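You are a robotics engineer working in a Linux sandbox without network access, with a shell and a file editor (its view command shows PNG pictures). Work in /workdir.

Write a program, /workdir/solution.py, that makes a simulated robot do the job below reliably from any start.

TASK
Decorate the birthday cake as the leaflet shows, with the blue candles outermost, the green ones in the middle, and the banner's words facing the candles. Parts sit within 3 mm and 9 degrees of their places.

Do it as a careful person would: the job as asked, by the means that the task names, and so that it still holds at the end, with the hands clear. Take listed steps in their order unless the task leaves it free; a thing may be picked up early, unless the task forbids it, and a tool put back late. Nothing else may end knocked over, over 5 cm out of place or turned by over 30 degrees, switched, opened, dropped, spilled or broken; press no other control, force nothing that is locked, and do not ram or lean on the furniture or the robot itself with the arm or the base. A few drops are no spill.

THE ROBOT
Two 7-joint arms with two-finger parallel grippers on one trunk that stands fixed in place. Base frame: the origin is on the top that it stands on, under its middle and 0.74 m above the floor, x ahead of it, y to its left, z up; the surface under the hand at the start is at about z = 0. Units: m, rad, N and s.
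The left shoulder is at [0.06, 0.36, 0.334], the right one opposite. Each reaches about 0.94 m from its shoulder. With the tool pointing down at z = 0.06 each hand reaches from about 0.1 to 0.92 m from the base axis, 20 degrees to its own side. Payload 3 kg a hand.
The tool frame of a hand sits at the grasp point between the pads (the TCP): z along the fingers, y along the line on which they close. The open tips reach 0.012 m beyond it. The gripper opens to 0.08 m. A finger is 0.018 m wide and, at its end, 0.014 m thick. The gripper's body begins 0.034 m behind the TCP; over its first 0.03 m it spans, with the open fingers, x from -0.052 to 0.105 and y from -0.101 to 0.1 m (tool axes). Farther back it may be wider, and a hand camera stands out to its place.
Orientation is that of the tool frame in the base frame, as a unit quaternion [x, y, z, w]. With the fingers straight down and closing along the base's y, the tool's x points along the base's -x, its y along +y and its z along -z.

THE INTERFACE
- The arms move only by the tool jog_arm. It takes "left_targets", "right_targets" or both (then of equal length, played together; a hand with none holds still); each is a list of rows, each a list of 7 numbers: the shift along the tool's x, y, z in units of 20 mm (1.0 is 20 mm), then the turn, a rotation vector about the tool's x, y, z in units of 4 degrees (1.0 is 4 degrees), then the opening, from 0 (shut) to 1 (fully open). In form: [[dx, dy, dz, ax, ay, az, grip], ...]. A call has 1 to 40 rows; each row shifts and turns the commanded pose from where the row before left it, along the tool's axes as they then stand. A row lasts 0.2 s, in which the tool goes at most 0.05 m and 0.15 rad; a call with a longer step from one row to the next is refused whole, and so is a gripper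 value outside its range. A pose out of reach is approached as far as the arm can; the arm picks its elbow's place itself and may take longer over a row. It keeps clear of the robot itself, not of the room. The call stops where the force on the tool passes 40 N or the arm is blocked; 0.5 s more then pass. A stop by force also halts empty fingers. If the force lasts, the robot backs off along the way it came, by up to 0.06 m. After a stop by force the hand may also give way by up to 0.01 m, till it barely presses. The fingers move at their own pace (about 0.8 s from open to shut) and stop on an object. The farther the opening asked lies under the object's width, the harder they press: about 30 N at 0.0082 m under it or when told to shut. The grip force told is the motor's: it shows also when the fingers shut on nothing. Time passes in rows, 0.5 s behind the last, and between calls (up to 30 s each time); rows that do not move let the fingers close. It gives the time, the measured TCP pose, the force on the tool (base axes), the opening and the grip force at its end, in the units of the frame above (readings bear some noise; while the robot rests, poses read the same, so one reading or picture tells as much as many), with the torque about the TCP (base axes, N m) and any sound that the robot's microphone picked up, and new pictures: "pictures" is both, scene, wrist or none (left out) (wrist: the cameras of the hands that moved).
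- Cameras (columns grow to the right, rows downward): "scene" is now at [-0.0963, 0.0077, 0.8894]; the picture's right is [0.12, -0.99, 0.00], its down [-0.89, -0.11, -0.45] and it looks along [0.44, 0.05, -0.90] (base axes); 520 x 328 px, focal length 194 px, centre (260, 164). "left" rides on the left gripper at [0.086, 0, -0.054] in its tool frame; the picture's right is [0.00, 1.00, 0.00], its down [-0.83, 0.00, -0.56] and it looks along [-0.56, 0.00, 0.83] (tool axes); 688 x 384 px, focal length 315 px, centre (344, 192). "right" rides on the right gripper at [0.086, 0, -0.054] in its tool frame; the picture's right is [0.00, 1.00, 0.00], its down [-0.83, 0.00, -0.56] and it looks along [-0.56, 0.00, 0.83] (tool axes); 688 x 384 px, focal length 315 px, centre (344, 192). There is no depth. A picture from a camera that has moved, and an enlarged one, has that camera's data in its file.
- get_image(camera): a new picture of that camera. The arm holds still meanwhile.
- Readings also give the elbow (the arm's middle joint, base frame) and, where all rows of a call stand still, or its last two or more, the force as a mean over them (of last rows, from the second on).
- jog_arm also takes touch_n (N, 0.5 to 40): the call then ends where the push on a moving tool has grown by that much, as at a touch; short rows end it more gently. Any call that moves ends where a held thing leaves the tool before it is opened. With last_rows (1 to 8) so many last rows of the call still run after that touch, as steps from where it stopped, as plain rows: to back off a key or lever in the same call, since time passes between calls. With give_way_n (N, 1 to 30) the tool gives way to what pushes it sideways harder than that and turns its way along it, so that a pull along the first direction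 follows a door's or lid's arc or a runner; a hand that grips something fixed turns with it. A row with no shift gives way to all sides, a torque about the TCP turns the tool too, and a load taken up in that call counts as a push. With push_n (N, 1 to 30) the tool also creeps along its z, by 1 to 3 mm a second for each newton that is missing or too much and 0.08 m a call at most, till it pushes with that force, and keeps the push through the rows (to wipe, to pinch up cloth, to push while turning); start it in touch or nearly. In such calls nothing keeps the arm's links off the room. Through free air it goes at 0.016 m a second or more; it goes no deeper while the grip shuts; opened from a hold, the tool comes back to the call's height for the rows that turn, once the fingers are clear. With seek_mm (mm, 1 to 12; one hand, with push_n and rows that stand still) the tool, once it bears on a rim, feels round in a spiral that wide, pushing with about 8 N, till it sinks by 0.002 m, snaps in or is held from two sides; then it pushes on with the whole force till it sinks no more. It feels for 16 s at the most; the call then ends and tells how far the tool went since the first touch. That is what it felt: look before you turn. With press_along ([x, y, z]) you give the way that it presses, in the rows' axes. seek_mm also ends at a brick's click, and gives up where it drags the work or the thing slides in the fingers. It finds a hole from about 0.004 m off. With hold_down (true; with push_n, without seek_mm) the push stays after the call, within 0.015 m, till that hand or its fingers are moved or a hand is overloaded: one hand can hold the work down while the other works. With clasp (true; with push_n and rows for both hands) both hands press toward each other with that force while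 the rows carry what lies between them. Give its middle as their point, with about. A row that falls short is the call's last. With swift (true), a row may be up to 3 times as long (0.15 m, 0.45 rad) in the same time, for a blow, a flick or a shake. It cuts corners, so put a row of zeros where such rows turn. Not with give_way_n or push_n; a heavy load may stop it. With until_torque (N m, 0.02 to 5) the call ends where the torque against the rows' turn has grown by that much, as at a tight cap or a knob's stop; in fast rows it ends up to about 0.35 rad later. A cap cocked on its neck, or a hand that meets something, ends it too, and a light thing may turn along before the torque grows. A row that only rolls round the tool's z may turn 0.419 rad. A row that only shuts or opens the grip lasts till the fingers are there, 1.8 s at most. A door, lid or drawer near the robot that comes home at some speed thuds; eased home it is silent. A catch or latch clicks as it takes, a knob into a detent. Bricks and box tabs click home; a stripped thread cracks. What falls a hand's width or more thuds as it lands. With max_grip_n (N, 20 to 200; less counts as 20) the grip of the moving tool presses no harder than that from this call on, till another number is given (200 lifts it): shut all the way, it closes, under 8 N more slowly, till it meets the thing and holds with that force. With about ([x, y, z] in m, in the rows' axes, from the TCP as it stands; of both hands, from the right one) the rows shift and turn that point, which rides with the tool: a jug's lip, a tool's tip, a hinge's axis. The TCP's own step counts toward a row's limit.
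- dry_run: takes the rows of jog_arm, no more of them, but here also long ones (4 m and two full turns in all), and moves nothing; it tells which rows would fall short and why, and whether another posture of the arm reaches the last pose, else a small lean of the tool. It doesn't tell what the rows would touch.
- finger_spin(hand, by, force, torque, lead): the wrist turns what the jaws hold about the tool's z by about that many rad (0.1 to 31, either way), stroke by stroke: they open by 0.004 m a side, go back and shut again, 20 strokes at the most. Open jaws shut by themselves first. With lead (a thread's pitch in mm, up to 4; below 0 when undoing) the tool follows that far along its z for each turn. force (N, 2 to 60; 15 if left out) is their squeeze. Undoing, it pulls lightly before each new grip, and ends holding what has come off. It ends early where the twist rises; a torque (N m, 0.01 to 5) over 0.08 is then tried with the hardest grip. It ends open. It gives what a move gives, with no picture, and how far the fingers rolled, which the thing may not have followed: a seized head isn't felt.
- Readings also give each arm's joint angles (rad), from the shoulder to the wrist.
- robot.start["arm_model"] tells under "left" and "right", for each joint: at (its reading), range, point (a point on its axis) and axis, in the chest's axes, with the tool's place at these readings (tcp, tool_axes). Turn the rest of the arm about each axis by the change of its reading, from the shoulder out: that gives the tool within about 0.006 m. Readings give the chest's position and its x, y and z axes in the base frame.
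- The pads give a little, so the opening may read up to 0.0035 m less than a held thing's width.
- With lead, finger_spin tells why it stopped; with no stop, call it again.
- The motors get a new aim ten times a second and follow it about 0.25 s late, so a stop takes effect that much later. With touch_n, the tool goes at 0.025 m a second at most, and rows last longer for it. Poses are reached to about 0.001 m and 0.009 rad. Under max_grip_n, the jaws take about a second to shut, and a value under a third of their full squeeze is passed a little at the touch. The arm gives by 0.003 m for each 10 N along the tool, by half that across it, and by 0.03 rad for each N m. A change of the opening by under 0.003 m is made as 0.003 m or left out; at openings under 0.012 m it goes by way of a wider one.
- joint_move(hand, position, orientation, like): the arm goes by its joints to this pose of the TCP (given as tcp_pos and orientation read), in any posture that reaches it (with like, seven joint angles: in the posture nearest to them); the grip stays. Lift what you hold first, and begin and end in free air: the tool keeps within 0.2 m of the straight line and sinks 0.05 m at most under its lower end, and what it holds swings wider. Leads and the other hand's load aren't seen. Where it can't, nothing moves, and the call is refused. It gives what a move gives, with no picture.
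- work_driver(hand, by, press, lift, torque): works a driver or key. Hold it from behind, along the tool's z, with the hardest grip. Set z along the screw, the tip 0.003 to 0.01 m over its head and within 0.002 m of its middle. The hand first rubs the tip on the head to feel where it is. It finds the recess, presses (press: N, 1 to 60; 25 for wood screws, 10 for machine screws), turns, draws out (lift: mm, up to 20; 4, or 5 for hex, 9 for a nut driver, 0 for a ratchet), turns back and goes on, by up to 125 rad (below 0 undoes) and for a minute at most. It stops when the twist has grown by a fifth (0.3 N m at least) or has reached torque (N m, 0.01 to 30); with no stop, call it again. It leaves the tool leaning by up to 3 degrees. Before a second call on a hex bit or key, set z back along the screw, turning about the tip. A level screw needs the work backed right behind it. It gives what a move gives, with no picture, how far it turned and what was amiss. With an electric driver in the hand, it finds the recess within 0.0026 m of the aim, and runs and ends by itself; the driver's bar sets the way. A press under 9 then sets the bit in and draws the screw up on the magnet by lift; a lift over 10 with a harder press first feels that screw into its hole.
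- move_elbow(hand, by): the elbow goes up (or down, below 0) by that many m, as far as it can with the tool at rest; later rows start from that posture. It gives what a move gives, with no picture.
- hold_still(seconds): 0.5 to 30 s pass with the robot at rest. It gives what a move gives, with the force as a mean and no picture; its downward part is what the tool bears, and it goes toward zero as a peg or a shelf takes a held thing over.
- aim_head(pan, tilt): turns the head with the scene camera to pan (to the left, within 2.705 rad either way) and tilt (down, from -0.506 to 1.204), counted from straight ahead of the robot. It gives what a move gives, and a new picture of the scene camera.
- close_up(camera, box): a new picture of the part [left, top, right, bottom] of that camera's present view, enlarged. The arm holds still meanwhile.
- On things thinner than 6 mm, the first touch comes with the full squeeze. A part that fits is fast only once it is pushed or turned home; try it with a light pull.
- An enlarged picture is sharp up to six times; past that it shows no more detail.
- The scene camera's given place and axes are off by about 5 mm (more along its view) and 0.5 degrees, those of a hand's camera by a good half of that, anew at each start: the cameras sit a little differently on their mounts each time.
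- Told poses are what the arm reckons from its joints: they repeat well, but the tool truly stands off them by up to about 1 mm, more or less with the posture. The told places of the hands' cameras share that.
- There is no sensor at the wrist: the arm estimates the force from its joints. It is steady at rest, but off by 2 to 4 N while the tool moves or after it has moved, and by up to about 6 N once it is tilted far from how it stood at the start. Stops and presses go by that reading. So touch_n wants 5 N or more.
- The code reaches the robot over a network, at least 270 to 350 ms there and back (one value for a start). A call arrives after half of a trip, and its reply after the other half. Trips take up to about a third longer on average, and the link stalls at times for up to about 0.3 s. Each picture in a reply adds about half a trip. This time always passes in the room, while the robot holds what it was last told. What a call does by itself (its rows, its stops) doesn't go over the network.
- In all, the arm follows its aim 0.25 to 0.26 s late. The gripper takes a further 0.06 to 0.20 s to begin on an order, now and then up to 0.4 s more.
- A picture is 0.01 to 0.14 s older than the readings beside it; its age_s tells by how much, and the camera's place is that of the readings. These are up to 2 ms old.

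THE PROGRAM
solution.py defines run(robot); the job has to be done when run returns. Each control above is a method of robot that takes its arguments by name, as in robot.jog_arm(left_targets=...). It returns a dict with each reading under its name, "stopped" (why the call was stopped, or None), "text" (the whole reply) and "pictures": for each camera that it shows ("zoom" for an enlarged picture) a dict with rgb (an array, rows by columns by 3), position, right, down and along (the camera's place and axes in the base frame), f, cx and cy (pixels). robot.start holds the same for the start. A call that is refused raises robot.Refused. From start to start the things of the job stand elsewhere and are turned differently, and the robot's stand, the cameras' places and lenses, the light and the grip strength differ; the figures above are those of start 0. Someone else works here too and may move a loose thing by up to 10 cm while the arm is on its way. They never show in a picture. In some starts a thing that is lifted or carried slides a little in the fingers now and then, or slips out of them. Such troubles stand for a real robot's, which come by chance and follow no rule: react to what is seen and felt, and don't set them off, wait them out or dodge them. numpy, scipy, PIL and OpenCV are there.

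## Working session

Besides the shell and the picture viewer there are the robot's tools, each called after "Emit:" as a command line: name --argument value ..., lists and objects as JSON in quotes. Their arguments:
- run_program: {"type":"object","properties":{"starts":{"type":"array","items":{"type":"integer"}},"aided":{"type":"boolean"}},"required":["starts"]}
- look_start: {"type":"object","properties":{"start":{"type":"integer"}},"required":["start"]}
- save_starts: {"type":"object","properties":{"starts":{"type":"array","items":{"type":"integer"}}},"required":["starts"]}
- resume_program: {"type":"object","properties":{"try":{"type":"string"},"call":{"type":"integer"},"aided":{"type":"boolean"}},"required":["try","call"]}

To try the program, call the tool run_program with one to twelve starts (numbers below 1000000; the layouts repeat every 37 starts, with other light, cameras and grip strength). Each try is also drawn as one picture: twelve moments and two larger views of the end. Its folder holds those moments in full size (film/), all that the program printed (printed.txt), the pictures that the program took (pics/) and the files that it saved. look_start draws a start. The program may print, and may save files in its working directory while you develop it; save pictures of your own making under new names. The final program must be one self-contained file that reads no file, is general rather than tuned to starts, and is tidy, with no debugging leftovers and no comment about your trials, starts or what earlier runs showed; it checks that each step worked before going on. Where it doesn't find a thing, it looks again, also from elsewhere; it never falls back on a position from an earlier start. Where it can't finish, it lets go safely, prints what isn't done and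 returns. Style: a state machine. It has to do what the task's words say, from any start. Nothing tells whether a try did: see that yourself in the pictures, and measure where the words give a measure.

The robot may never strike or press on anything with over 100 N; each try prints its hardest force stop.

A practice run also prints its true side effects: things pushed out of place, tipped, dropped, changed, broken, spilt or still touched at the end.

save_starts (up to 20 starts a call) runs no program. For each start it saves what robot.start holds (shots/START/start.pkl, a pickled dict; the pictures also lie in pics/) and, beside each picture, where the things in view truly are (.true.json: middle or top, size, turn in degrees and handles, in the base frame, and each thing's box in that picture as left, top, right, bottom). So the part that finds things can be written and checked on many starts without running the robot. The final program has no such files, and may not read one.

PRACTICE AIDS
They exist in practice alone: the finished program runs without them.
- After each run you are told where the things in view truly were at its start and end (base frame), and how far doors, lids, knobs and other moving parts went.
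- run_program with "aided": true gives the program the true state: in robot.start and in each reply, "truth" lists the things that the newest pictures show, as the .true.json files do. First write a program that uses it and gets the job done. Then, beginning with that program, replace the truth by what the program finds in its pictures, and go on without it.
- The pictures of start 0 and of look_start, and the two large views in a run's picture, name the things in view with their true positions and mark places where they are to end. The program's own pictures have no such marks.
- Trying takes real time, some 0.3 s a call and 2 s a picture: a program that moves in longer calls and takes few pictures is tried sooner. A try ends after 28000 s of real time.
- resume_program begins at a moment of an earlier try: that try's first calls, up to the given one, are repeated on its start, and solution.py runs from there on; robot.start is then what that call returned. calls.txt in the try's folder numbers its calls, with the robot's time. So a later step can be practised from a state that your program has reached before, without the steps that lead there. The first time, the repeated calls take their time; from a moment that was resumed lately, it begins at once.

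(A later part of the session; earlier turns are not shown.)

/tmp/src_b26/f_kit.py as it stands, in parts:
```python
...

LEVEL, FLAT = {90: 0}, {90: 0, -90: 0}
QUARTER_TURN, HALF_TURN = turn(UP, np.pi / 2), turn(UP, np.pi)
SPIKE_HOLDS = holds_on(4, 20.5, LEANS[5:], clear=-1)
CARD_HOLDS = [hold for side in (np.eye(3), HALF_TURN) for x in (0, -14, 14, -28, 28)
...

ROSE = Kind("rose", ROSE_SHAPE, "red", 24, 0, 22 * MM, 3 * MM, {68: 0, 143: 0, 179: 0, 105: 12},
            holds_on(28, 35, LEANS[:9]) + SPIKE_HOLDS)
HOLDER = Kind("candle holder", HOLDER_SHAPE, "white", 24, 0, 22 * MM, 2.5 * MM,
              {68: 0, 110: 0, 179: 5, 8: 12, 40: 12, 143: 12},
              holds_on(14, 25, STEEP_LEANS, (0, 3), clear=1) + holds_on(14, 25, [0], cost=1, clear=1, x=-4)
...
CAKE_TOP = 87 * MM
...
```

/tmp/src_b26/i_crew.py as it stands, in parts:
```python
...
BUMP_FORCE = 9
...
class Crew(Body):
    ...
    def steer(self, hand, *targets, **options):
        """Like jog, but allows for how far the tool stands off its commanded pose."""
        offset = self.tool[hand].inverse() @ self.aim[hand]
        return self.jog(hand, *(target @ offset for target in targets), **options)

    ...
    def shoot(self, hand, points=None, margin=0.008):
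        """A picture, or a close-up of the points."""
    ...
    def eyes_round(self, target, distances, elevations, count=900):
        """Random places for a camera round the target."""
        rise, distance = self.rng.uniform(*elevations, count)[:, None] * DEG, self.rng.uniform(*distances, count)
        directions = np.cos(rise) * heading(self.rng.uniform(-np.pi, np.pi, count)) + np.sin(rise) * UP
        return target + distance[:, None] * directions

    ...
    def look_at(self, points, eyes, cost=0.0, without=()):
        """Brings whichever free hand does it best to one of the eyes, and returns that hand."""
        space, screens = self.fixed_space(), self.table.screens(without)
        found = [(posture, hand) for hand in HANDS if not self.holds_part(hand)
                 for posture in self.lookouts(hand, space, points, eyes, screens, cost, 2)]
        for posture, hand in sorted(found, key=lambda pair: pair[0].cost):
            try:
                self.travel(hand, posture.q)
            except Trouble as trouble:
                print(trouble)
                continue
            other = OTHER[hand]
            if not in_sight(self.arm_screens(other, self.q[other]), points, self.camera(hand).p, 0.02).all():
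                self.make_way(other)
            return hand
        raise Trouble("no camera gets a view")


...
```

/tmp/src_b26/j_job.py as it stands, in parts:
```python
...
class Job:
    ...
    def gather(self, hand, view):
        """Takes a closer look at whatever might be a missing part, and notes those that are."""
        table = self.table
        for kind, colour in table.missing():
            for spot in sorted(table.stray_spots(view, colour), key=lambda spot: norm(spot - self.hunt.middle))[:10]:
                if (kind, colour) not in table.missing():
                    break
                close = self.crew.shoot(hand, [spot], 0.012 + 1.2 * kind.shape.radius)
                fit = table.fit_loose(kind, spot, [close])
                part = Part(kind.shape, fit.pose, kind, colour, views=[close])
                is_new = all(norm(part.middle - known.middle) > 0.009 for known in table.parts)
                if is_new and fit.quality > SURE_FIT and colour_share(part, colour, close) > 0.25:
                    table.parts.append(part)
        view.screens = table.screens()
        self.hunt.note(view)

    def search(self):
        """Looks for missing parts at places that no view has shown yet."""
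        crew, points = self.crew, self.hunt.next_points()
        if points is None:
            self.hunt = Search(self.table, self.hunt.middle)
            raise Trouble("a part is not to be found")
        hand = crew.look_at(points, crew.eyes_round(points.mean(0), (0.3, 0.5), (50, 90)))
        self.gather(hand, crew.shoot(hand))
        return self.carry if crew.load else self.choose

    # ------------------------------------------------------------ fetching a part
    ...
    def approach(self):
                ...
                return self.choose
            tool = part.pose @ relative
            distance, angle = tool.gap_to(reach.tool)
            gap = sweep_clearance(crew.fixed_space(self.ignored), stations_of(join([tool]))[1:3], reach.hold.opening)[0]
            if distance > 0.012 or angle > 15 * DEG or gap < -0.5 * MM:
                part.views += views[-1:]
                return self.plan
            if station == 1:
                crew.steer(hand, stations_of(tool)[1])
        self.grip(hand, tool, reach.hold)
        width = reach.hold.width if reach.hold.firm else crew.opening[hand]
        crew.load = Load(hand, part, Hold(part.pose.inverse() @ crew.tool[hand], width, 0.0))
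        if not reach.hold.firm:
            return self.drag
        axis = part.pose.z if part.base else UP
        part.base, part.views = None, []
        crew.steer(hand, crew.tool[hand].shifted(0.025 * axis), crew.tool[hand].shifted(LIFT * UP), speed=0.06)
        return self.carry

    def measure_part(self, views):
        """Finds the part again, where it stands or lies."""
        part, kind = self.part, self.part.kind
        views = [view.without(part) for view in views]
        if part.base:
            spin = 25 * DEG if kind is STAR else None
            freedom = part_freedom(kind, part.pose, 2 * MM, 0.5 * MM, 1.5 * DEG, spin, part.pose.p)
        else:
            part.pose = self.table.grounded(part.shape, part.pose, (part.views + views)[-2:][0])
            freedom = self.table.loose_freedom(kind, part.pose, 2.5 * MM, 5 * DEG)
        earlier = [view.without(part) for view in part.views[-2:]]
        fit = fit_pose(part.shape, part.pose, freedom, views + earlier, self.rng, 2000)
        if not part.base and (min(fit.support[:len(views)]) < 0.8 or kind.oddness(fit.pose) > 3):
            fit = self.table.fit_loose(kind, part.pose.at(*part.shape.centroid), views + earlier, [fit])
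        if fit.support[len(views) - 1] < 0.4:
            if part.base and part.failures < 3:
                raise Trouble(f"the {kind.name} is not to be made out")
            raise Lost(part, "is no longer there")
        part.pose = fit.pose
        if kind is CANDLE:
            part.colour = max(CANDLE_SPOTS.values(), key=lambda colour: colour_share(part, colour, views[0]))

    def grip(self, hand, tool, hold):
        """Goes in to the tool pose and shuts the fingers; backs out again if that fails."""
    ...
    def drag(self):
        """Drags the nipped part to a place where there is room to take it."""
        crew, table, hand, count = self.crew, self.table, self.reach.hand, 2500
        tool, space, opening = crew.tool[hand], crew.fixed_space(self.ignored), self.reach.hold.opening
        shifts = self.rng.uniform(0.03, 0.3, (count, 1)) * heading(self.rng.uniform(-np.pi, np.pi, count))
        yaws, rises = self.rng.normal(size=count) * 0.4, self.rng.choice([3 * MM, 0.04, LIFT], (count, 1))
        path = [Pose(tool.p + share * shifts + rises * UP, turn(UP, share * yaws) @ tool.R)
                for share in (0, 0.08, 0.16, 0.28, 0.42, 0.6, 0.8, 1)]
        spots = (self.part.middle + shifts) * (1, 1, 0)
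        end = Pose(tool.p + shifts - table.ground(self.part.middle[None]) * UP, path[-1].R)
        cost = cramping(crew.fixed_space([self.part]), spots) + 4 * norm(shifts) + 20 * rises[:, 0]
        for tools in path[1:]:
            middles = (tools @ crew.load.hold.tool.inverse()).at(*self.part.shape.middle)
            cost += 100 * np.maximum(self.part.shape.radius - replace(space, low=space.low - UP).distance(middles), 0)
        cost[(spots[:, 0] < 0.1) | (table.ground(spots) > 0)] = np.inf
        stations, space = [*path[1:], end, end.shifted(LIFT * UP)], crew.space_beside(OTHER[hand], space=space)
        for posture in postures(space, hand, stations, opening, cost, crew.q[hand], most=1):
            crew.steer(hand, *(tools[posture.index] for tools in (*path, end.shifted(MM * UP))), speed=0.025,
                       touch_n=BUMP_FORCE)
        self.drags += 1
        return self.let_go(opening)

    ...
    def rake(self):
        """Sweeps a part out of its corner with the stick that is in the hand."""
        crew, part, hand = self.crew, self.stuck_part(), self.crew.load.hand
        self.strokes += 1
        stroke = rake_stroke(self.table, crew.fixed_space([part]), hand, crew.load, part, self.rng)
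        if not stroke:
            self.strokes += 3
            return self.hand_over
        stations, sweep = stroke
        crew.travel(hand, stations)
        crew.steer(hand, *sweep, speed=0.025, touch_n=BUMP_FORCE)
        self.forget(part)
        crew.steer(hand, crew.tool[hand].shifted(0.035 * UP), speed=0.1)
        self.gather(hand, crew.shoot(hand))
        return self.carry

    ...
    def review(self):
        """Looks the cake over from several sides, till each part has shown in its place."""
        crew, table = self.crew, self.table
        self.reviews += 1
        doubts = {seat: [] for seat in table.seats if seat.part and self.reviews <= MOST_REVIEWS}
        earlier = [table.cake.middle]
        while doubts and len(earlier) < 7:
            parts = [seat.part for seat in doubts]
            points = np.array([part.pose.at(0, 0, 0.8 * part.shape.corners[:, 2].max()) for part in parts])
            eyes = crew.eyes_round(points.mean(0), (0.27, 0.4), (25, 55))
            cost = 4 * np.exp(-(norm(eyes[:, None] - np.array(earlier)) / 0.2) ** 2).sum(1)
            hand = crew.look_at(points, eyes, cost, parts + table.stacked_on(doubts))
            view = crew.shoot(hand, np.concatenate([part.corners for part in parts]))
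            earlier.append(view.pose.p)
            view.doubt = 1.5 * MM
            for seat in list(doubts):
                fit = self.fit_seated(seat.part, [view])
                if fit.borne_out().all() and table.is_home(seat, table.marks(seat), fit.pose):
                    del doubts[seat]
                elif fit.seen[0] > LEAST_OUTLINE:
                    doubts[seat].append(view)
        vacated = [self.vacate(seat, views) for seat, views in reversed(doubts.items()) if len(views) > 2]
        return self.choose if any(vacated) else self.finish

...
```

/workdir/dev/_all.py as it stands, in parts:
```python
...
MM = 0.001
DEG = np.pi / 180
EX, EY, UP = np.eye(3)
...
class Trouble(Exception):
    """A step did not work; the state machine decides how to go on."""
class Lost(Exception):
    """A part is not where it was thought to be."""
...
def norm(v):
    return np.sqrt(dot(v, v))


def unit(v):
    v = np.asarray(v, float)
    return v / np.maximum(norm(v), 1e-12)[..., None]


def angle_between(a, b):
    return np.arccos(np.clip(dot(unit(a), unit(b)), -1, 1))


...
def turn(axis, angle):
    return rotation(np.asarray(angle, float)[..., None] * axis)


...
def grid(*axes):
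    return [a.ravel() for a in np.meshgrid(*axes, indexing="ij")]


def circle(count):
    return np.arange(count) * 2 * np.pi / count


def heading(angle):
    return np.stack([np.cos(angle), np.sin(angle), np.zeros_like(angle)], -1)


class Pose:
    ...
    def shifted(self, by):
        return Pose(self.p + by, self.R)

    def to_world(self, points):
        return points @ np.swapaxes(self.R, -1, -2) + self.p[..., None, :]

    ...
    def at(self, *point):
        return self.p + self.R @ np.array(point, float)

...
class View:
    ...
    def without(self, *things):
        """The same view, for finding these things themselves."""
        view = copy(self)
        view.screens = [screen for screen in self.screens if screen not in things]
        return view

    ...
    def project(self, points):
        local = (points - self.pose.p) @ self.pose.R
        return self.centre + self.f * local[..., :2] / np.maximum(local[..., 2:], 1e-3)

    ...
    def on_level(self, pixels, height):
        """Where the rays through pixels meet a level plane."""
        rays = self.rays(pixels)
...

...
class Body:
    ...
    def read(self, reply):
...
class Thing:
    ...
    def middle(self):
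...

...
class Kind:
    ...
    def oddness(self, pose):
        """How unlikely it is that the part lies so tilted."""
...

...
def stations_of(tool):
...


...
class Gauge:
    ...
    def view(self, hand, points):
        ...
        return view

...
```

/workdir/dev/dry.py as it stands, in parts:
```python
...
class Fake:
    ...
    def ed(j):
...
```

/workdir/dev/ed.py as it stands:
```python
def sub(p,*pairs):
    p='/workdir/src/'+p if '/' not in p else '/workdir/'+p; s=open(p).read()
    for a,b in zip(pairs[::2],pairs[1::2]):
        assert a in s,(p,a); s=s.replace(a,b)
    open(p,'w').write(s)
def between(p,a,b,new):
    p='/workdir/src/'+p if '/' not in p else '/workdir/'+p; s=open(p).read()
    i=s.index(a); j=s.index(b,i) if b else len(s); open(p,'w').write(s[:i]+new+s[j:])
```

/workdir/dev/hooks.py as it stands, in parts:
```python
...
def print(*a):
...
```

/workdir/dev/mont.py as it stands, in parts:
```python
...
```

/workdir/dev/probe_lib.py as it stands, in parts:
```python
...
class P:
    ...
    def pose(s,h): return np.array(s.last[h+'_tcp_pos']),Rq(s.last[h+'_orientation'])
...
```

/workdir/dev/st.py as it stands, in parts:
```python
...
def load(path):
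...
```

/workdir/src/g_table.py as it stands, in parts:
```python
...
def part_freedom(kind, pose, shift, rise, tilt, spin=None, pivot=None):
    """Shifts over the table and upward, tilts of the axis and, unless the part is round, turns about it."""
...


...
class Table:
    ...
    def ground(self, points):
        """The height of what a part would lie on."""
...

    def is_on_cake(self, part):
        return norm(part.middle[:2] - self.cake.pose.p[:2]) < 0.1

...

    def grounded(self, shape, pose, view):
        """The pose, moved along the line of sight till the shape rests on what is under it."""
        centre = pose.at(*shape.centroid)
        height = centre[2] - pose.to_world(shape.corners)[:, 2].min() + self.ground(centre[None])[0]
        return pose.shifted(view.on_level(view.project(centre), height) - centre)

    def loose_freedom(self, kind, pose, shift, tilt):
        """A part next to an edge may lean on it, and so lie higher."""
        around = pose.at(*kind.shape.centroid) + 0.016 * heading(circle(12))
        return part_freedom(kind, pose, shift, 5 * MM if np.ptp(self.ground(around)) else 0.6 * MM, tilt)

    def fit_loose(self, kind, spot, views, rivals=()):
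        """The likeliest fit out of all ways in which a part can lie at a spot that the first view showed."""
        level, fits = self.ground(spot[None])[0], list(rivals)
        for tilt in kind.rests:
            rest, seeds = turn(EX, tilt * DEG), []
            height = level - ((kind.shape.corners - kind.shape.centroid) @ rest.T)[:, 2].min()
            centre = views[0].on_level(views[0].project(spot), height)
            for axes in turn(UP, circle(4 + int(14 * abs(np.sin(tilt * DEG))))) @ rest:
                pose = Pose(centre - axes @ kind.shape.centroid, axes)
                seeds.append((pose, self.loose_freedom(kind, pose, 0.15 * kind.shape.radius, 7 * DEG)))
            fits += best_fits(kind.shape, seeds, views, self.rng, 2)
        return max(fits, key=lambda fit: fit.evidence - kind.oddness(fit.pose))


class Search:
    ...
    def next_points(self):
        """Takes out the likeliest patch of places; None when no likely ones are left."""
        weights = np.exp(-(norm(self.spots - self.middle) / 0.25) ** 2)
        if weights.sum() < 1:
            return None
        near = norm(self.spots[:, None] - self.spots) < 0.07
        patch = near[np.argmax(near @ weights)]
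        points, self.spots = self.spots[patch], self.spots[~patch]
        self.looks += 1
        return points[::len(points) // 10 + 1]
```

```bash
cd /workdir; cat src/e_fit.py | sed -n 120,329p
```

```text
@dataclass(eq=False)
class Balls:
    """A chain of balls, as a screen."""
    balls: np.ndarray

    def hides(self, points, eye, margin):
        sight, centres = (points - eye)[:, None], self.balls[:, :3] - eye
        share = np.clip(dot(sight, centres) / dot(sight, sight), 0, 1)
        return (norm(share[..., None] * sight - centres) < self.balls[:, 3] + margin).any(-1)


@cache
def hand_shape(opening, boxes=None):
    return Shape(*(block(*box / MM) for box in hand_boxes(opening)[:boxes]))


class Freedom:
    """The ways in which a pose may be off: shifts, and turns about a pivot, each of its usual size."""

    def __init__(self, pivot, shifts=(), turns=()):
        self.pivot = pivot
        self.twists = np.array([[*v, 0, 0, 0] for v in shifts] + [[0, 0, 0, *v] for v in turns])

    def apply(self, pose, amounts):
        twist = amounts @ self.twists
        spin = rotation(twist[..., 3:])
        return Pose(self.pivot + twist[..., :3] + spin @ (pose.p - self.pivot), spin @ pose.R)


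CHANCE_SUPPORT = 0.4
GOOD_FIT = 0.5
SURE_FIT = 0.62
LEAST_OUTLINE = 40  # millimetres of a part's outline that a view has to show for a measurement


@dataclass
class Fit:
    pose: Pose
    support: np.ndarray  # for each view, the share of the outline that lies on edges
    seen: np.ndarray  # for each view, the visible outline's length in millimetres
    shifts: np.ndarray  # for each view, how far the shape lay off in the picture, in pixels
    strain: float  # the distance from the expected pose, in units of the freedom

    @property
    def quality(self):
        return np.dot(self.support, self.seen) / max(sum(self.seen), 1e-6)

    def borne_out(self, length=LEAST_OUTLINE):
        """Which of the views bear the fit out, along at least so many millimetres."""
        return (self.support > GOOD_FIT) & (self.seen > length)

    @property
    def evidence(self):
        """Grows with the length of outline that is borne out, and shrinks with what is not."""
        return (self.quality - CHANCE_SUPPORT) * sum(self.seen) - 0.3 * self.strain ** 2


def search_pose(shape, pose, freedom, views, rng, count, blurs=(1.8, 1.3, 0.9, 0.6, 0.45)):
    """The amounts of the freedom, and the shifts of the views, that lay the outline closest to edges."""
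    ways = len(freedom.twists)
    middle = pose.at(*shape.middle)
    best = np.zeros((1, ways + 2 * len(views)))
    spread = np.eye(best.shape[1])
    for blur in MM * np.array(blurs):
        trials = best[rng.integers(len(best), size=count)] + rng.normal(size=(count, len(spread))) @ spread
        trials[:len(best)] = best
        poses = freedom.apply(pose, trials[:, :ways])
        score = -0.8 * dot(trials, trials)
        for i, view in enumerate(views):
            outline, scale = shape.outline(poses[0], view), view.scale_at(middle)
            every = slice(None, None, len(outline.points) // 110 + 1)
            shifts = trials[:, None, ways + 2 * i:ways + 2 * i + 2] * view.doubt * scale
            pixels = np.rint(view.project(poses.to_world(outline.points[every])) + shifts).astype(int)
            u, v = np.moveaxis(np.clip(pixels, 0, view.size - 1), -1, 0)
            bins = np.rint(np.arctan2(*outline.normals[every].T[::-1]) / np.pi * EDGE_BINS).astype(int) % EDGE_BINS
            width = np.maximum(np.hypot(blur, outline.slack[every]) * scale, 1.5)
            near = 1 / (1 + (view.edge_distance[bins, v, u] / width) ** 2)
            score += (near - CHANCE_SUPPORT) @ outline.lengths[every] * every.step
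        best = trials[np.argsort(-score)[:count // 40]]
        spread = 0.5 * (best - best.mean(0)) / np.sqrt(len(best))
        spread = np.linalg.cholesky(spread.T @ spread + 0.03 ** 2 * np.eye(best.shape[1])).T
        count = max(count // 2, 600)
    return best[0], score.max()


def edge_offsets(view, pixels, normals, width):
    """How far along its normal each outline point lies from the likeliest edge; NaN without one."""
    steps = np.arange(-np.ceil(3 * width.max()) - 1, np.ceil(3 * width.max()) + 2)
    tensor = view.sample(view.tensor, pixels[:, None] + steps[:, None] * normals[:, None])
    nx, ny = normals.T[..., None]
    across = np.maximum(tensor[..., 0] * nx * nx + 2 * tensor[..., 1] * nx * ny + tensor[..., 2] * ny * ny, 1e-6)
    strength = np.sqrt(across)
    before, here, after = strength[:, :-2], strength[:, 1:-1], strength[:, 2:]
    is_edge = (here > before) & (here >= after) & (here > 3.8)
    is_edge &= (across > 0.7 * (tensor[..., 0] + tensor[..., 2]))[:, 1:-1]
    offsets = steps[1:-1] + 0.5 * (before - after) / np.minimum(before - 2 * here + after, -1e-6)
    merit = np.where(is_edge, np.log(np.minimum(here, 40)) - 0.5 * (offsets / width[:, None]) ** 2, -np.inf)
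    choice = np.arange(len(pixels)), merit.argmax(1)
    return np.where(is_edge[choice], offsets[choice], np.nan)


def fit_pose(shape, pose, freedom, views, rng, count=1200):
    """The pose, within the freedom, at which the shape's outline follows the edges in the views."""
    ways = len(freedom.twists)
    middle = pose.at(*shape.middle)
    scales = np.array([view.scale_at(middle) for view in views])
    steps = scales * [view.doubt for view in views]
    amounts, _ = search_pose(shape, pose, freedom, views, rng, count)
    for blur in MM * np.array([0.8, 0.6, 0.4, 0.3, 0.2, 0.2]):
        poses = freedom.apply(pose, amounts[:ways] + 1e-3 * np.eye(ways + 1, ways, -1))
        shifts = amounts[ways:].reshape(-1, 2) * steps[:, None]
        normal, pull = np.eye(len(amounts)), -amounts
        support, seen = np.zeros((2, len(views)))
        for i, view in enumerate(views):
            outline = shape.outline(poses[0], view)
            if not len(outline.points):
                continue
            pixels = view.project(poses.to_world(outline.points))
            width = np.maximum(np.hypot(blur, outline.slack) * scales[i], 1.0)
            offsets = edge_offsets(view, pixels[0] + shifts[i], outline.normals, width)
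            trust = np.nan_to_num(np.maximum(1 - (offsets / (3 * width)) ** 2, 0) ** 2)
            slopes = np.zeros((len(offsets), len(amounts)))
            slopes[:, :ways] = dot(pixels[1:] - pixels[0], outline.normals).T / 1e-3
            slopes[:, ways + 2 * i:ways + 2 * i + 2] = outline.normals * steps[i]
            weighted = slopes.T * trust * outline.lengths / ((2 + 12 * outline.slack / MM) * width ** 2)
            normal, pull = normal + weighted @ slopes, pull + weighted @ np.nan_to_num(offsets)
            seen[i] = outline.lengths.sum()
            support[i] = trust @ outline.lengths / seen[i]
        amounts = amounts + np.linalg.solve(normal, pull)
    shifts = amounts[ways:].reshape(-1, 2) * steps[:, None]
    return Fit(freedom.apply(pose, amounts[:ways]), support, seen, shifts, norm(amounts))


def best_fits(shape, seeds, views, rng, most=5):
    """The fits from the likeliest of many seeds, each a pose with its freedom; the best comes first."""
    scores = [search_pose(shape, *seed, views, rng, 600, (1.8, 1.2))[1] for seed in seeds]
    fits = [fit_pose(shape, *seeds[i], views, rng) for i in np.argsort(scores)[::-1][:most]]
    return sorted(fits, key=lambda fit: -fit.evidence)


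@dataclass
class Pattern:
    """Pairs of points on a thing that stands flat: the first of each shows more of the colour."""
    colour: str
    on: np.ndarray
    off: np.ndarray

    def scores(self, poses, views):
        total, count = np.zeros((2, len(poses.p), len(self.on)), np.float32)
        points = poses.to_world(np.concatenate([self.on, self.off]))
        for view in views:
            pixels = view.project(points)
            values = np.where(view.contains(pixels), view.sample(view.mask(self.colour), pixels), np.nan)
            on, off = np.split(values, 2, 1)
            contrast = np.clip((on - off) / 0.3, -1, 1)
            total, count = total + np.nan_to_num(contrast), count + np.isfinite(contrast)
        return (total / np.maximum(count, 1)).mean(-1)

    def matches(self, views, places, rng, most=1, spread=(0.008, 0.008, 0.08), apart=0.15):
        """The best poses near the places (rows of x, y and yaw), each with its score of at most 1."""
        scores = np.concatenate([self.scores(flat_pose(*rows.T), views)
                                 for rows in np.array_split(places, len(places) // 4000 + 1)])
        found = []
        for _ in range(most):
            best = places[scores.argmax()]
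            scores[norm(places[:, :2] - best[:2]) < apart] = -1
            for size in (1, 0.6, 0.35, 0.2):
                trials = best + size * np.array(spread) * rng.normal(size=(300, 3))
                results = self.scores(flat_pose(*trials.T), views)
                best = trials[np.argsort(-results)[:6]].mean(0)
            found.append((flat_pose(*best), results.max()))
        return found


def border_pattern(colour, points, inward, widths):
    """The pattern of a border, from points on it and the directions to its coloured side."""
    step = MM * np.resize(widths, len(points))[:, None] * inward
    return Pattern(colour, points + step, points - step)


def polygon_border(corners, count):
    """Points along the sides of a polygon (millimetres, counter-clockwise from above), and the inward directions."""
    corners = MM * np.array(corners, float)
    runs = np.diff(corners, axis=0)
    side, share = grid(np.arange(len(runs)), np.linspace(0.08, 0.92, count))
    facing = unit(np.cross(runs[0], runs[1]))
    return corners[side] + share[:, None] * runs[side], unit(np.cross(facing, runs[side]))


def pad_quarter(side, across, along):
    """One quarter of an open finger's pad, between its crossed grooves."""
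    rim = [(8.75, 4.25), (8.15, 6.5), (6.5, 8.15), (4.25, 8.75)] if along > 0 else [(8.75, 8.75)]
    return Solid([(across * x, side * y, 3.25 + along * z) for y, groove in ((40, 2.1), (42, 0), (46, 0))
                  for x, z in rim + [(groove, 8.75), (groove, groove), (8.75, groove)]])


OPEN_PADS = Shape(*map(pad_quarter, *grid((1, -1), (1, -1), (1, -1))), step=0.5 * MM)


def calibrate_camera(body, hand, rng):
    """Finds how a hand's camera sits on its mount, from the pads of its open fingers."""
    views = [body.picture(hand, box) for box in ((140, 260, 260, 384), (428, 260, 548, 384))]
    for view in views:
        view.pose, view.doubt = CAMERA_MOUNT, 0.0
    freedom = Freedom(CAMERA_MOUNT.p, MM * (CAMERA_MOUNT.R * (1.8, 1.8, 4)).T, [0.25 * DEG * CAMERA_MOUNT.z])
    fit = fit_pose(OPEN_PADS, Pose(), freedom, views, rng, 3000)
    body.mount_error[hand] = CAMERA_MOUNT.inverse() @ fit.pose.inverse() @ CAMERA_MOUNT
    return fit.quality > 0.45
```

```bash
cd /workdir; cat > /tmp/t2.py <<'E'
exec(open('/workdir/dev/st.py').read())
import glob
views={}
for n in ('0025_choose','0040_trouble','0184_trouble','0193_trouble','0197_trouble','0204_choose'):
    j=load(f'/workdir/runs/026_start21/states/{n}.pkl')
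    for p in j.table.loose_parts:
        if p.kind.name=='rose' and norm(p.middle[:2]-(0.33,0.158))<0.03:
            print(n,(p.middle/MM).round(),[ (v.pose.p/MM).round().tolist() for v in p.views])
print([(b.pose.p.round(3),b.pose.yaw/DEG) for b in j.table.boards])
E
python /tmp/t2.py; ls runs/026_start21/pics | head -30 | tr '\n' ' '; cat dev/lib.py
```

```text
0025_choose [330. 166.  54.] [[314.0, 329.0, 574.0]]
0025_choose [329. 152.  20.] [[314.0, 329.0, 574.0]]
0040_trouble [328. 156.  27.] [[344.0, 179.0, 195.0]]
0040_trouble [329. 152.  20.] [[314.0, 329.0, 574.0]]
0184_trouble [328. 156.  27.] [[344.0, 179.0, 195.0]]
0184_trouble [329. 152.  20.] [[314.0, 329.0, 574.0]]
0193_trouble [328. 156.  27.] [[344.0, 179.0, 195.0]]
0193_trouble [329. 152.  20.] [[314.0, 329.0, 574.0]]
0197_trouble [328. 156.  27.] [[344.0, 179.0, 195.0]]
0197_trouble [328. 156.  18.] [[314.0, 329.0, 574.0], [320.0, 179.0, 192.0]]
0204_choose [328. 156.  27.] [[344.0, 179.0, 195.0]]
0204_choose [328. 156.  18.] [[314.0, 329.0, 574.0], [320.0, 179.0, 192.0]]
[(array([0.452, 0.578, 0.   ]), np.float64(-2.668334155647374)), (array([0.357, 0.257, 0.   ]), np.float64(90.04478064259148))]
000_left.json 000_left.png 000_right.json 000_right.png 000_scene.json 000_scene.png 006_zoom.json 006_zoom.png 007_zoom.json 007_zoom.png 008_right.json 008_right.png 011_zoom.json 011_zoom.png 013_zoom.json 013_zoom.png 014_left.json 014_left.png 015_zoom.json 015_zoom.png 018_left.json 018_left.png 019_zoom.json 019_zoom.png 020_zoom.json 020_zoom.png 022_zoom.json 022_zoom.png 023_zoom.json 023_zoom.png import glob,os
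_src=''.join(open(f).read() for f in sorted(glob.glob('/workdir/src/*.py')))
open('/workdir/dev/_all.py','w').write(_src)
exec(compile(_src,'/workdir/dev/_all.py','exec'))
import pickle,json,time
np.set_printoptions(suppress=True,linewidth=170,precision=4)
import sys; sys.path.insert(0,'/workdir/dev')
from mont import mont
def recs(run,tag=None):
    out=[]
    for f in sorted(glob.glob(run+'/rec*.pkl')):
        d=pickle.load(open(f,'rb')); d['file']=f
        if tag is None or d['tag']==tag or (tag.endswith('*') and d['tag'].startswith(tag[:-1])): out.append(d)
    return out
def rview(d,err=None):
    p=d['picture']; return View(told_pose(p)@(err or Pose()),p['f'],np.array([p['cx'],p['cy']])-.5,p['rgb'])
def bgr(rgb,g=1.0): return np.clip(rgb[:,:,::-1]*g,0,255).astype(np.uint8).copy()
def pview(run,name):
    d=pickle.load(open(f'{run}/{name}.pkl','rb')); p=list(d['pictures'].values())[0]
    return View(told_pose(p),p['f'],np.array([p['cx'],p['cy']])-.5,p['rgb']),{t['name']:t for t in d['truth']}
def draw(im,view,shape,pose,shift=0,col=(0,255,0)):
    o=shape.outline(pose,view)
    for u,v in view.project(pose.to_world(o.points))+shift: cv2.circle(im,(int(u*8),int(v*8)),8,col,-1,cv2.LINE_AA,3)
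    return im
def edge_image(view):
    return view.edge_distance.min(0)==0
def told_pose(picture):
    axes = np.stack([picture["right"], picture["down"], picture["along"]], -1)
    return Pose(picture["position"], Rotation.from_matrix(axes).as_matrix())


def survey(s):
    out=pickle.load(open(f'/workdir/runs/007_start{s}/survey.pkl','rb')); T={}
    for d in out:
        d['view']=View(Pose(d['p'],d['R']),d['f'],d['c'],d['rgb']); d['tviews']=[View(Pose(d['p'],d['R']),*t) for t in d['tiles']]
        for t in d['truth']: T[(t['name'],tuple(t['centre']))]=t
    return out,list(T.values())
SURVEYED=[0, 3, 4, 6, 8, 9, 11, 13, 16, 17, 18, 19]
```

```bash
cd /workdir; cat > /tmp/e1.py <<'E'
exec(open('/workdir/dev/ed.py').read())
sub('g_table.py','''    def is_on_cake(self, part):''','''    def levels_round(self, point):
        """The heights that a part at the point may rest on; next to an edge there are two."""
        return np.unique(self.ground(point + 0.016 * heading(circle(12))))

    def is_on_cake(self, part):''',
'''        centre = pose.at(*shape.centroid)
        height = centre[2] - pose.to_world(shape.corners)[:, 2].min() + self.ground(centre[None])[0]
        return pose.shifted(view.on_level(view.project(centre), height) - centre)
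''','''        centre = pose.at(*shape.centroid)
        levels = self.levels_round(centre)
        height = centre[2] - pose.to_world(shape.corners)[:, 2].min() + levels[0]
        return pose if len(levels) > 1 else pose.shifted(view.on_level(view.project(centre), height) - centre)
''',
'''        around = pose.at(*kind.shape.centroid) + 0.016 * heading(circle(12))
        return part_freedom(kind, pose, shift, 5 * MM if np.ptp(self.ground(around)) else 0.6 * MM, tilt)
''','''        is_by_edge = len(self.levels_round(pose.at(*kind.shape.centroid))) > 1
        return part_freedom(kind, pose, shift, 5 * MM if is_by_edge else 0.6 * MM, tilt)
''',
'''        level, fits = self.ground(spot[None])[0], list(rivals)
        for tilt in kind.rests:
''','''        levels, fits = self.levels_round(spot) if len(views) > 1 else self.ground(spot[None]), list(rivals)
        for level, tilt in zip(*grid(levels, list(kind.rests))):
''')
sub('f_kit.py','{68: 0, 143: 0, 179: 0, 105: 12},','{68: 0, 143: 0, 179: 0, 105: 12, 8: 12},')
E
python /tmp/e1.py; cat > /tmp/t2.py <<'E'
exec(open('/workdir/dev/st.py').read())
def rose_views(n):
    j=load(f'/workdir/runs/026_start21/states/{n}.pkl')
    return j,[p for p in j.table.loose_parts if p.kind.name=='rose' and norm(p.middle[:2]-(0.33,0.158))<0.03]
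j,ps=rose_views('0197_trouble')
j0,ps0=rose_views('0025_choose')
far=ps[1].views[0]; a=ps[0].views[0]; b=ps[1].views[1]
def clean(v):
    return v.without(*[s for s in v.screens if getattr(s,'kind',None) is not None and s.kind.name=='rose'])
far,a,b=map(clean,(far,a,b))
T=j.table; K=ROSE
for name,vs,spot in (('far',[far],ps0[0].middle),('far',[far],ps0[1].middle),('a far',[a,far],ps0[0].middle),('b far',[b,far],ps0[0].middle),('a b far',[a,b,far],ps0[0].middle),('a far',[a,far],ps0[1].middle)):
    t=time.time(); f=T.fit_loose(K,spot,vs)
    print(name,(f.pose.at(*K.shape.middle)/MM).round(1),round(angle_between(f.pose.z,UP)/DEG),f.support.round(2),f.seen.round(),round(f.evidence,1),round(time.time()-t,1))
E
python /tmp/t2.py
```

```text
far [328.8 161.1  51.3] 174 [0.89] [102.] 48.9 2.3
far [338.7 154.4  10.2] 68 [0.95] [50.] 27.9 2.0
a far [331.1 160.8  53.3] 178 [0.94 0.84] [ 93. 105.] 95.4 8.6
b far [328.6 161.2  55.1] 176 [0.94 0.82] [ 75. 105.] 84.0 8.4
a b far [328.4 159.9  44.3] 9 [0.96 0.95 0.96] [93. 75. 91.] 143.5 12.9
a far [330.1 157.8  49.7] 168 [0.94 0.9 ] [ 91. 100.] 97.1 8.6
```

```bash
cd /workdir; cat > /tmp/e1.py <<'E'
exec(open('/workdir/dev/ed.py').read())
sub('g_table.py','''            centre = views[0].on_level(views[0].project(spot), height)
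''','''            if level and abs(tilt) < 15:
                height -= kind.sink  # it hangs by its head, over an edge or in a hole
            centre = views[0].on_level(views[0].project(spot), height)
''')
E
python /tmp/e1.py; cat >> /tmp/t2.py <<'E'
print('upright only'); K.rests={8:0}
for name,vs,spot in (('far',[far],ps0[0].middle),('a far',[a,far],ps0[0].middle),('b far',[b,far],ps0[0].middle),('a b far',[a,b,far],ps0[0].middle),('a far',[a,far],ps0[1].middle)):
    t=time.time(); f=T.fit_loose(K,spot,vs)
    print(name,(f.pose.at(*K.shape.middle)/MM).round(1),round(angle_between(f.pose.z,UP)/DEG),f.support.round(2),f.seen.round(),round(f.evidence,1),round(time.time()-t,1))
E
python /tmp/t2.py
```

```text
far [328.8 161.1  51.3] 174 [0.89] [102.] 48.9 2.3
far [338.7 154.4  10.2] 68 [0.95] [50.] 27.9 1.9
a far [331.1 160.8  53.3] 178 [0.94 0.84] [ 93. 105.] 95.4 7.9
b far [328.6 161.2  55.1] 176 [0.94 0.82] [ 75. 105.] 84.0 7.1
a b far [331.1 157.2  30.3] 10 [0.96 0.97 0.95] [92. 81. 91.] 146.4 10.6
a far [330.1 157.8  49.7] 168 [0.94 0.9 ] [ 91. 100.] 97.1 7.8
upright only
far [327.3 159.9  29.7] 8 [0.95] [91.] 49.9 0.2
a far [326.4 159.9  30.4] 8 [0.96 0.95] [92. 91.] 101.2 1.0
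b far [331.4 158.7  24.7] 6 [0.96 0.94] [81. 90.] 92.5 1.0
a b far [326.7 157.8  30.1] 8 [0.96 0.97 0.94] [93. 77. 91.] 144.0 1.5
a far [331.4 155.7  25.8] 8 [0.96 0.95] [92. 91.] 101.2 1.0
```

```bash
cd /workdir; cat > /tmp/e1.py <<'E'
exec(open('/workdir/dev/ed.py').read())
between('g_table.py','''        levels, fits = self.levels_round(spot) if''','''            centre = views[0].on_level(views[0].project(spot), height)
''','''        levels, fits = self.levels_round(spot), list(rivals)
        for level, tilt in zip(*grid(levels if len(views) > 1 else self.ground(spot[None]), list(kind.rests))):
            if tilt == HANGING:
                if level == levels[0] < CAKE_TOP:
                    continue
                level -= kind.sink
            rest, seeds = turn(EX, tilt * DEG), []
            height = level - ((kind.shape.corners - kind.shape.centroid) @ rest.T)[:, 2].min()
''')
sub('f_kit.py','105: 12, 8: 12},','105: 12, HANGING: 4},','179: 5, 8: 12,','179: 5, HANGING: 8,',
'''LEVEL, FLAT = {90: 0}, {90: 0, -90: 0}
''','''LEVEL, FLAT = {90: 0}, {90: 0, -90: 0}
HANGING = 8  # the tilt of a part that hangs by its head, over an edge or in a hole
''')
sub('j_job.py','''                is_new = all(norm(part.middle - known.middle) > 0.009 for known in table.parts)
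''','''                is_new = all(norm(np.cross(unit(part.middle - close.pose.p), known.middle - part.middle)) > 0.009
                             or (known.kind is not kind and norm(known.middle - part.middle) > 0.009)
                             for known in table.parts)
''')
E
python /tmp/e1.py; grep -n "def fit_loose" -A20 src/g_table.py; cat dev/ed.py; sed -i 's/K.rests={8:0}/sys.exit()/' /tmp/t2.py; python /tmp/t2.py
```

```text
339:    def fit_loose(self, kind, spot, views, rivals=()):
340-        """The likeliest fit out of all ways in which a part can lie at a spot that the first view showed."""
341-        levels, fits = self.levels_round(spot), list(rivals)
342-        for level, tilt in zip(*grid(levels if len(views) > 1 else self.ground(spot[None]), list(kind.rests))):
343-            if tilt == HANGING:
344-                if level == levels[0] < CAKE_TOP:
345-                    continue
346-                level -= kind.sink
347-            rest, seeds = turn(EX, tilt * DEG), []
348-            height = level - ((kind.shape.corners - kind.shape.centroid) @ rest.T)[:, 2].min()
349-            centre = views[0].on_level(views[0].project(spot), height)
350-            for axes in turn(UP, circle(4 + int(14 * abs(np.sin(tilt * DEG))))) @ rest:
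351-                pose = Pose(centre - axes @ kind.shape.centroid, axes)
352-                seeds.append((pose, self.loose_freedom(kind, pose, 0.15 * kind.shape.radius, 7 * DEG)))
353-            fits += best_fits(kind.shape, seeds, views, self.rng, 2)
354-        return max(fits, key=lambda fit: fit.evidence - kind.oddness(fit.pose))
355-
356-
357-class Search:
358-    """The places on the table that no picture has shown yet, when parts are thought to lie round a middle."""
359-
def sub(p,*pairs):
    p='/workdir/src/'+p if '/' not in p else '/workdir/'+p; s=open(p).read()
    for a,b in zip(pairs[::2],pairs[1::2]):
        assert a in s,(p,a); s=s.replace(a,b)
    open(p,'w').write(s)
def between(p,a,b,new):
    p='/workdir/src/'+p if '/' not in p else '/workdir/'+p; s=open(p).read()
    i=s.index(a); j=s.index(b,i) if b else len(s); open(p,'w').write(s[:i]+new+s[j:])
far [328.8 161.1  51.3] 174 [0.89] [102.] 48.9 2.4
far [338.7 154.4  10.2] 68 [0.95] [50.] 27.9 1.7
a far [327.3 158.6  30.9] 8 [0.95 0.95] [93. 91.] 100.3 7.6
b far [330.5 160.   31.9] 8 [0.97 0.95] [82. 91.] 95.3 7.3
a b far [328.6 157.7  30.4] 7 [0.96 0.97 0.95] [92. 79. 91.] 145.6 11.3
a far [328.1 154.7  26. ] 7 [0.96 0.95] [93. 91.] 101.7 7.8
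upright only
```

```bash
cd /workdir; cat > /tmp/e1.py <<'E'
exec(open('/workdir/dev/ed.py').read())
sub('j_job.py','''                is_new = all(norm(np.cross(unit(part.middle - close.pose.p), known.middle - part.middle)) > 0.009
                             or (known.kind is not kind and norm(known.middle - part.middle) > 0.009)
                             for known in table.parts)
''','''                sight = unit(part.middle - close.pose.p)
                is_new = all(norm(np.cross(sight, known.middle - part.middle)) > 0.009 for known in table.parts)
''',
'''        hand = crew.look_at(points, crew.eyes_round(points.mean(0), (0.3, 0.5), (50, 90)))
        self.gather(hand, crew.shoot(hand))
''','''        hand = crew.look_at(points, crew.eyes_round(points.mean(0), (0.3, 0.5), (50, 90)))
        if hand:
            self.gather(hand, crew.shoot(hand))
''',
'''            view = crew.shoot(hand, np.concatenate([part.corners for part in parts]))
''','''            if not hand:
                raise Trouble("no camera gets a view of the cake")
            view = crew.shoot(hand, np.concatenate([part.corners for part in parts]))
''',
'''                crew.steer(hand, stations_of(tool)[1])
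        self.grip(hand, tool, reach.hold)
''','''                crew.steer(hand, stations_of(tool)[1])
        if part.failures and not (views or part.base):
            raise Lost(part, "is not to be seen")
        self.grip(hand, tool, reach.hold)
''',
'''        if not part.base and (min(fit.support[:len(views)]) < 0.8 or kind.oddness(fit.pose) > 3):
''','''        is_doubtful = min(fit.support[:len(views)]) < 0.8 or kind.oddness(fit.pose) > 3
        if not part.base and (is_doubtful or len(self.table.levels_round(part.middle)) > 1):
''',
'''            crew.steer(hand, *(tools[posture.index] for tools in (*path, end.shifted(MM * UP))), speed=0.025,
''','''            table.forget_beside(self.part, shifts[posture.index])
            crew.steer(hand, *(tools[posture.index] for tools in (*path, end.shifted(MM * UP))), speed=0.025,
''',
'''        crew.steer(hand, *sweep, speed=0.025, touch_n=BUMP_FORCE)
''','''        self.table.forget_beside(part, sweep[-1].p - sweep[0].p)
        crew.steer(hand, *sweep, speed=0.025, touch_n=BUMP_FORCE)
''')
sub('i_crew.py','''to one of the eyes, and returns that hand."""''','''to one of the eyes, and returns that hand, or None."""''',
'''        raise Trouble("no camera gets a view")
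''','''        return None
''')
sub('g_table.py','''    def grounded(self, shape, pose, view):''','''    def forget_beside(self, part, shift):
        """What lies close to the way of a shifted part may be swept along, and has to be found anew."""
        way = part.middle + np.linspace(0, 1, 16)[:, None] * shift
        self.parts = [other for other in self.parts
                      if other is part or other.base or norm(way - other.middle).min() > 0.03]

    def grounded(self, shape, pose, view):''')
E
python /tmp/e1.py; cat src/*.py > /tmp/final.py; python dev/lint.py /tmp/final.py; cat dev/hooks.py; cat dev/dd.sh
```

```text
# ======================= DEV HOOKS
import pickle,time,os,sys,traceback,io
np.set_printoptions(suppress=True,linewidth=170,precision=1)
LOG=open('log.txt','w',buffering=1); _print=print; T0=time.time()
LAST=['']; QLOG=open('q.txt','w',buffering=1)
def print(*a):
    LOG.write(' '.join(map(str,a))+'\n')
    if not str(a[0]).startswith('!!'): LAST[0]=str(a[0])
class Spy:
    def __init__(s,robot): s.r=robot; s.start=robot.start; s.Refused=robot.Refused; s.truth=robot.start.get('truth',[]); s.calls=DEV.get('call',0); s.time=0; s.pics=0
    def __getattr__(s,name):
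        f=getattr(s.r,name)
        def call(**k):
            try: r=f(**k)
            except s.Refused as e:
                print('    REFUSED',name,e,np.round(k.get('like',[]),3).tolist(),'from',{h:q.round(3).tolist() for h,q in JOB[0].crew.q.items()}); raise
            s.calls+=1; s.truth=r.get('truth',s.truth); s.time=r.get('time',s.time); s.pics+=len(r.get('pictures') or {})
            for t in r.get('truth',[]):
                if t['name'] in ('birthday cake','cake','candle stand','rose stand') or 'cake' in t['name'] or 'stand' in t['name']:
                    c=np.array(t['centre']); o=s.__dict__.setdefault('big',{}).setdefault(t['name'],(c,t['yaw']))
                    if norm(c-o[0])>.0015: print(f"    MOVED [{s.calls}] {t['name']} {o[0]/MM} {o[1]} -> {c/MM} {t['yaw']}"); s.big[t['name']]=(c,t['yaw'])
            if name=='jog_arm':
                h='left' if 'left_targets' in k else 'right'; rows=np.array(k[h+'_targets'])
                print(f"    [{s.calls}] jog {h} n={len(rows)} d={rows[:,:3].sum(0)*20} g={rows[-1,6]*80:.1f} open={r[h+'_opening']*1e3:.1f} F={np.array(r[h+'_contact_force'])}",r['stopped'] or '')
            elif name=='joint_move':
                h=k['hand']; print(f"    [{s.calls}] move {h} {np.array(k['position'])*1e3} dq={np.abs(np.array(r[h+'_joint angles'])-k['like']).max():.2f} open={r[h+'_opening']*1e3:.1f}",r['stopped'] or '')
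            if name in('jog_arm','joint_move'): QLOG.write(f"{s.calls} {name} {h} {list(r['left_joint angles'])} {list(r['right_joint angles'])} {k.get('like')}\n")
            snd=[l for l in r.get('text','').split('\n') if 'sound' in l.lower() or 'heard' in l.lower()]
            if snd and 'none' not in snd[0].lower(): print('    SOUND',snd)
            return r
        return call
JOB=[0]; NFIT=[0]; QUIET=[0]
def _overlay(shape,fit,views,tag):
    ims=[]
    for v,sh in zip(views,fit.shifts):
        im=np.clip(v.rgb[:,:,::-1]*(130/max(v.rgb.mean(),60)),0,255).astype(np.uint8).copy()
        o=shape.outline(fit.pose,v)
        for u,w in v.project(fit.pose.to_world(o.points))+sh: cv2.circle(im,(int(u*8),int(w*8)),9,(0,255,0),-1,cv2.LINE_AA,3)
        ims.append(cv2.resize(im,(688,384)))
    NFIT[0]+=1; os.makedirs('fits',exist_ok=True)
    im=np.hstack(ims[:3]); cv2.putText(im,f'{NFIT[0]} {tag} {np.round(fit.support,2).tolist()}',(4,18),0,.6,(0,255,255),2)
    cv2.imwrite(f'fits/{NFIT[0]:03d}.jpg',im,[1,70])
    return NFIT[0]
def _name(shape): return next((k.name for k in (ROSE,HOLDER,POST,CANDLE,STAR,BANNER) if k.shape is shape),'board' if shape in (STAND_SHAPE,BOARD_SHAPE) else 'pads' if shape is OPEN_PADS else 'hole')
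def _report(shape,pose,fit,views,tag):
    n=_overlay(shape,fit,views,tag)
    d=(fit.pose.at(*shape.middle)-pose.at(*shape.middle))/MM
    print(f"  fit#{n} {tag} {_name(shape)} q={fit.quality:.2f} sup={np.round(fit.support,2).tolist()} seen={np.round(fit.seen).astype(int).tolist()} strain={fit.strain:.1f} d={d} rot={fit.pose.gap_to(pose)[1]/DEG:.1f} at={fit.pose.at(*shape.middle)/MM} tilt={angle_between(fit.pose.z,UP)/DEG:.1f}")
_fit=fit_pose
def fit_pose(shape,pose,freedom,views,rng,count=1200):
    fit=_fit(shape,pose,freedom,views,rng,count)
    if not QUIET[0]: _report(shape,pose,fit,views,sys._getframe(1).f_code.co_name)
    return fit
_best=best_fits
def best_fits(shape,*a,**k):
    QUIET[0]+=1; fits=_best(shape,*a,**k); QUIET[0]-=1
    if not QUIET[0]: _report(shape,fits[0].pose,fits[0],a[1],sys._getframe(1).f_code.co_name)
    return fits
_loose=Table.fit_loose
def _fl(s,kind,spot,views,rivals=()):
    QUIET[0]+=1; fit=_loose(s,kind,spot,views,rivals); QUIET[0]-=1; _report(kind.shape,fit.pose,fit,views,'fit_loose'); return fit
Table.fit_loose=_fl
_m=Pattern.matches
def _ma(s,*a,**k):
    r=_m(s,*a,**k)
    if sys._getframe(1).f_code.co_name=='has_moved': print(f'  stay {s.colour} {len(s.on)} {r[0][1]:.2f}')
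    return r
Pattern.matches=_ma
class _P(pickle.Pickler):
    def persistent_id(s,o): return s.names.get(id(o))
def _consts(): return {k:v for k,v in globals().items() if isinstance(v,(Kind,Shape)) and k.isupper()}
def _save(job,path):
    with open(path,'wb') as f:
        p=_P(f); p.names={id(v):k for k,v in _consts().items()}; p.names[id(job.crew.robot)]='robot'
        p.names.update({id(v):'class '+k for k,v in globals().items() if isinstance(v,type) and v.__module__==__name__})
        p.dump(job)
def _load(path,robot):
    u=type('U',(pickle.Unpickler,),dict(persistent_load=lambda s,k: robot if k=='robot' else globals()[k.split()[-1]]))(open(path,'rb'))
    j=u.load()
    for k in ('drags','alarms','reviews','strokes','passes','shoves'): j.__dict__.setdefault(k,0)
    j.__dict__.setdefault('gauge',None)
    for p in j.table.parts:
        for v in p.views: v.__dict__.setdefault('offset',np.zeros(3))
    return j
View.__getstate__=lambda s:{k:v for k,v in s.__dict__.items() if k not in('tensor','edge_distance','logs','colour_numbers')}
def run(robot):
    robot=Spy(robot); troubles=[]
    if DEV.get('state'):
        job=_load(DEV['state'],robot); job.crew.read(robot.start); state=getattr(job,DEV.get('enter','choose'))
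    else: job=Job(robot); state=job.prepare
    JOB[0]=job; os.makedirs('states',exist_ok=True)
    if 'setup' in DEV: DEV['setup'](job)
    try:
        while state:
            name=state.__name__; t=time.process_time()
            if name in DEV.get('save',('choose',)):
                os.makedirs('states',exist_ok=True); _save(job,f'states/{robot.calls:04d}_{name}.pkl')
            print(f"== {name} call={robot.calls} t={robot.time:.0f} real={time.time()-T0:.0f} cpu={time.process_time():.0f} pics={robot.pics} seat={job.seat}")
            if name=='approach' or name=='align':
                r=job.reach; print(f"  reach {r.hand} w={r.hold.width/MM:.0f} lean={angle_between(r.hold.tool.z,-UP)/DEG:.0f} cost={r.cost:.1f} at={r.tool.p/MM} z={r.tool.z.round(2).tolist()}")
            if name in DEV.get('before',{}): DEV['before'][name](job)
            state=job.step(state)
            if state==job.recover or name=='start_over':
                print('!! TROUBLE'); _save(job,f'states/{robot.calls:04d}_trouble.pkl'); troubles.append(f'{robot.calls}:{LAST[0]}')
                if len(troubles)>=DEV.get('troubles',99): break
            if name=='check' and job.seat.part:
                c=job.seat.part.middle; near=[t for t in robot.truth if norm(np.array(t['centre'])-c)<.02]
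                print('  truth',[(t['name'],(np.array(t['centre'])/MM).round().tolist(),t['tilt'],t['yaw']) for t in near],'mine',c/MM)
            if sum(s.part is not None for s in job.table.seats)>=DEV.get('parts',99) or time.time()-T0>DEV.get('real',6600): break
    except Exception:
        print(traceback.format_exc()); _print(traceback.format_exc()[-700:])
    _print('done',sum(s.part is not None for s in job.table.seats),f't={robot.time:.0f} real={time.time()-T0:.0f} cpu={time.process_time():.0f}',troubles)
def _stop(job): raise SystemError('stop')
#!/bin/bash
# dd.sh seeds... : two dry runs at a time
cd /workdir; export OMP_NUM_THREADS=1; mkdir -p /tmp/dry; printf '%s\n' "$@" | xargs -P2 -I{} sh -c 'python dev/dry.py {} > /tmp/dry/{}.txt 2>&1'; for s in "$@"; do tail -n 14 /tmp/dry/$s.txt; done
```

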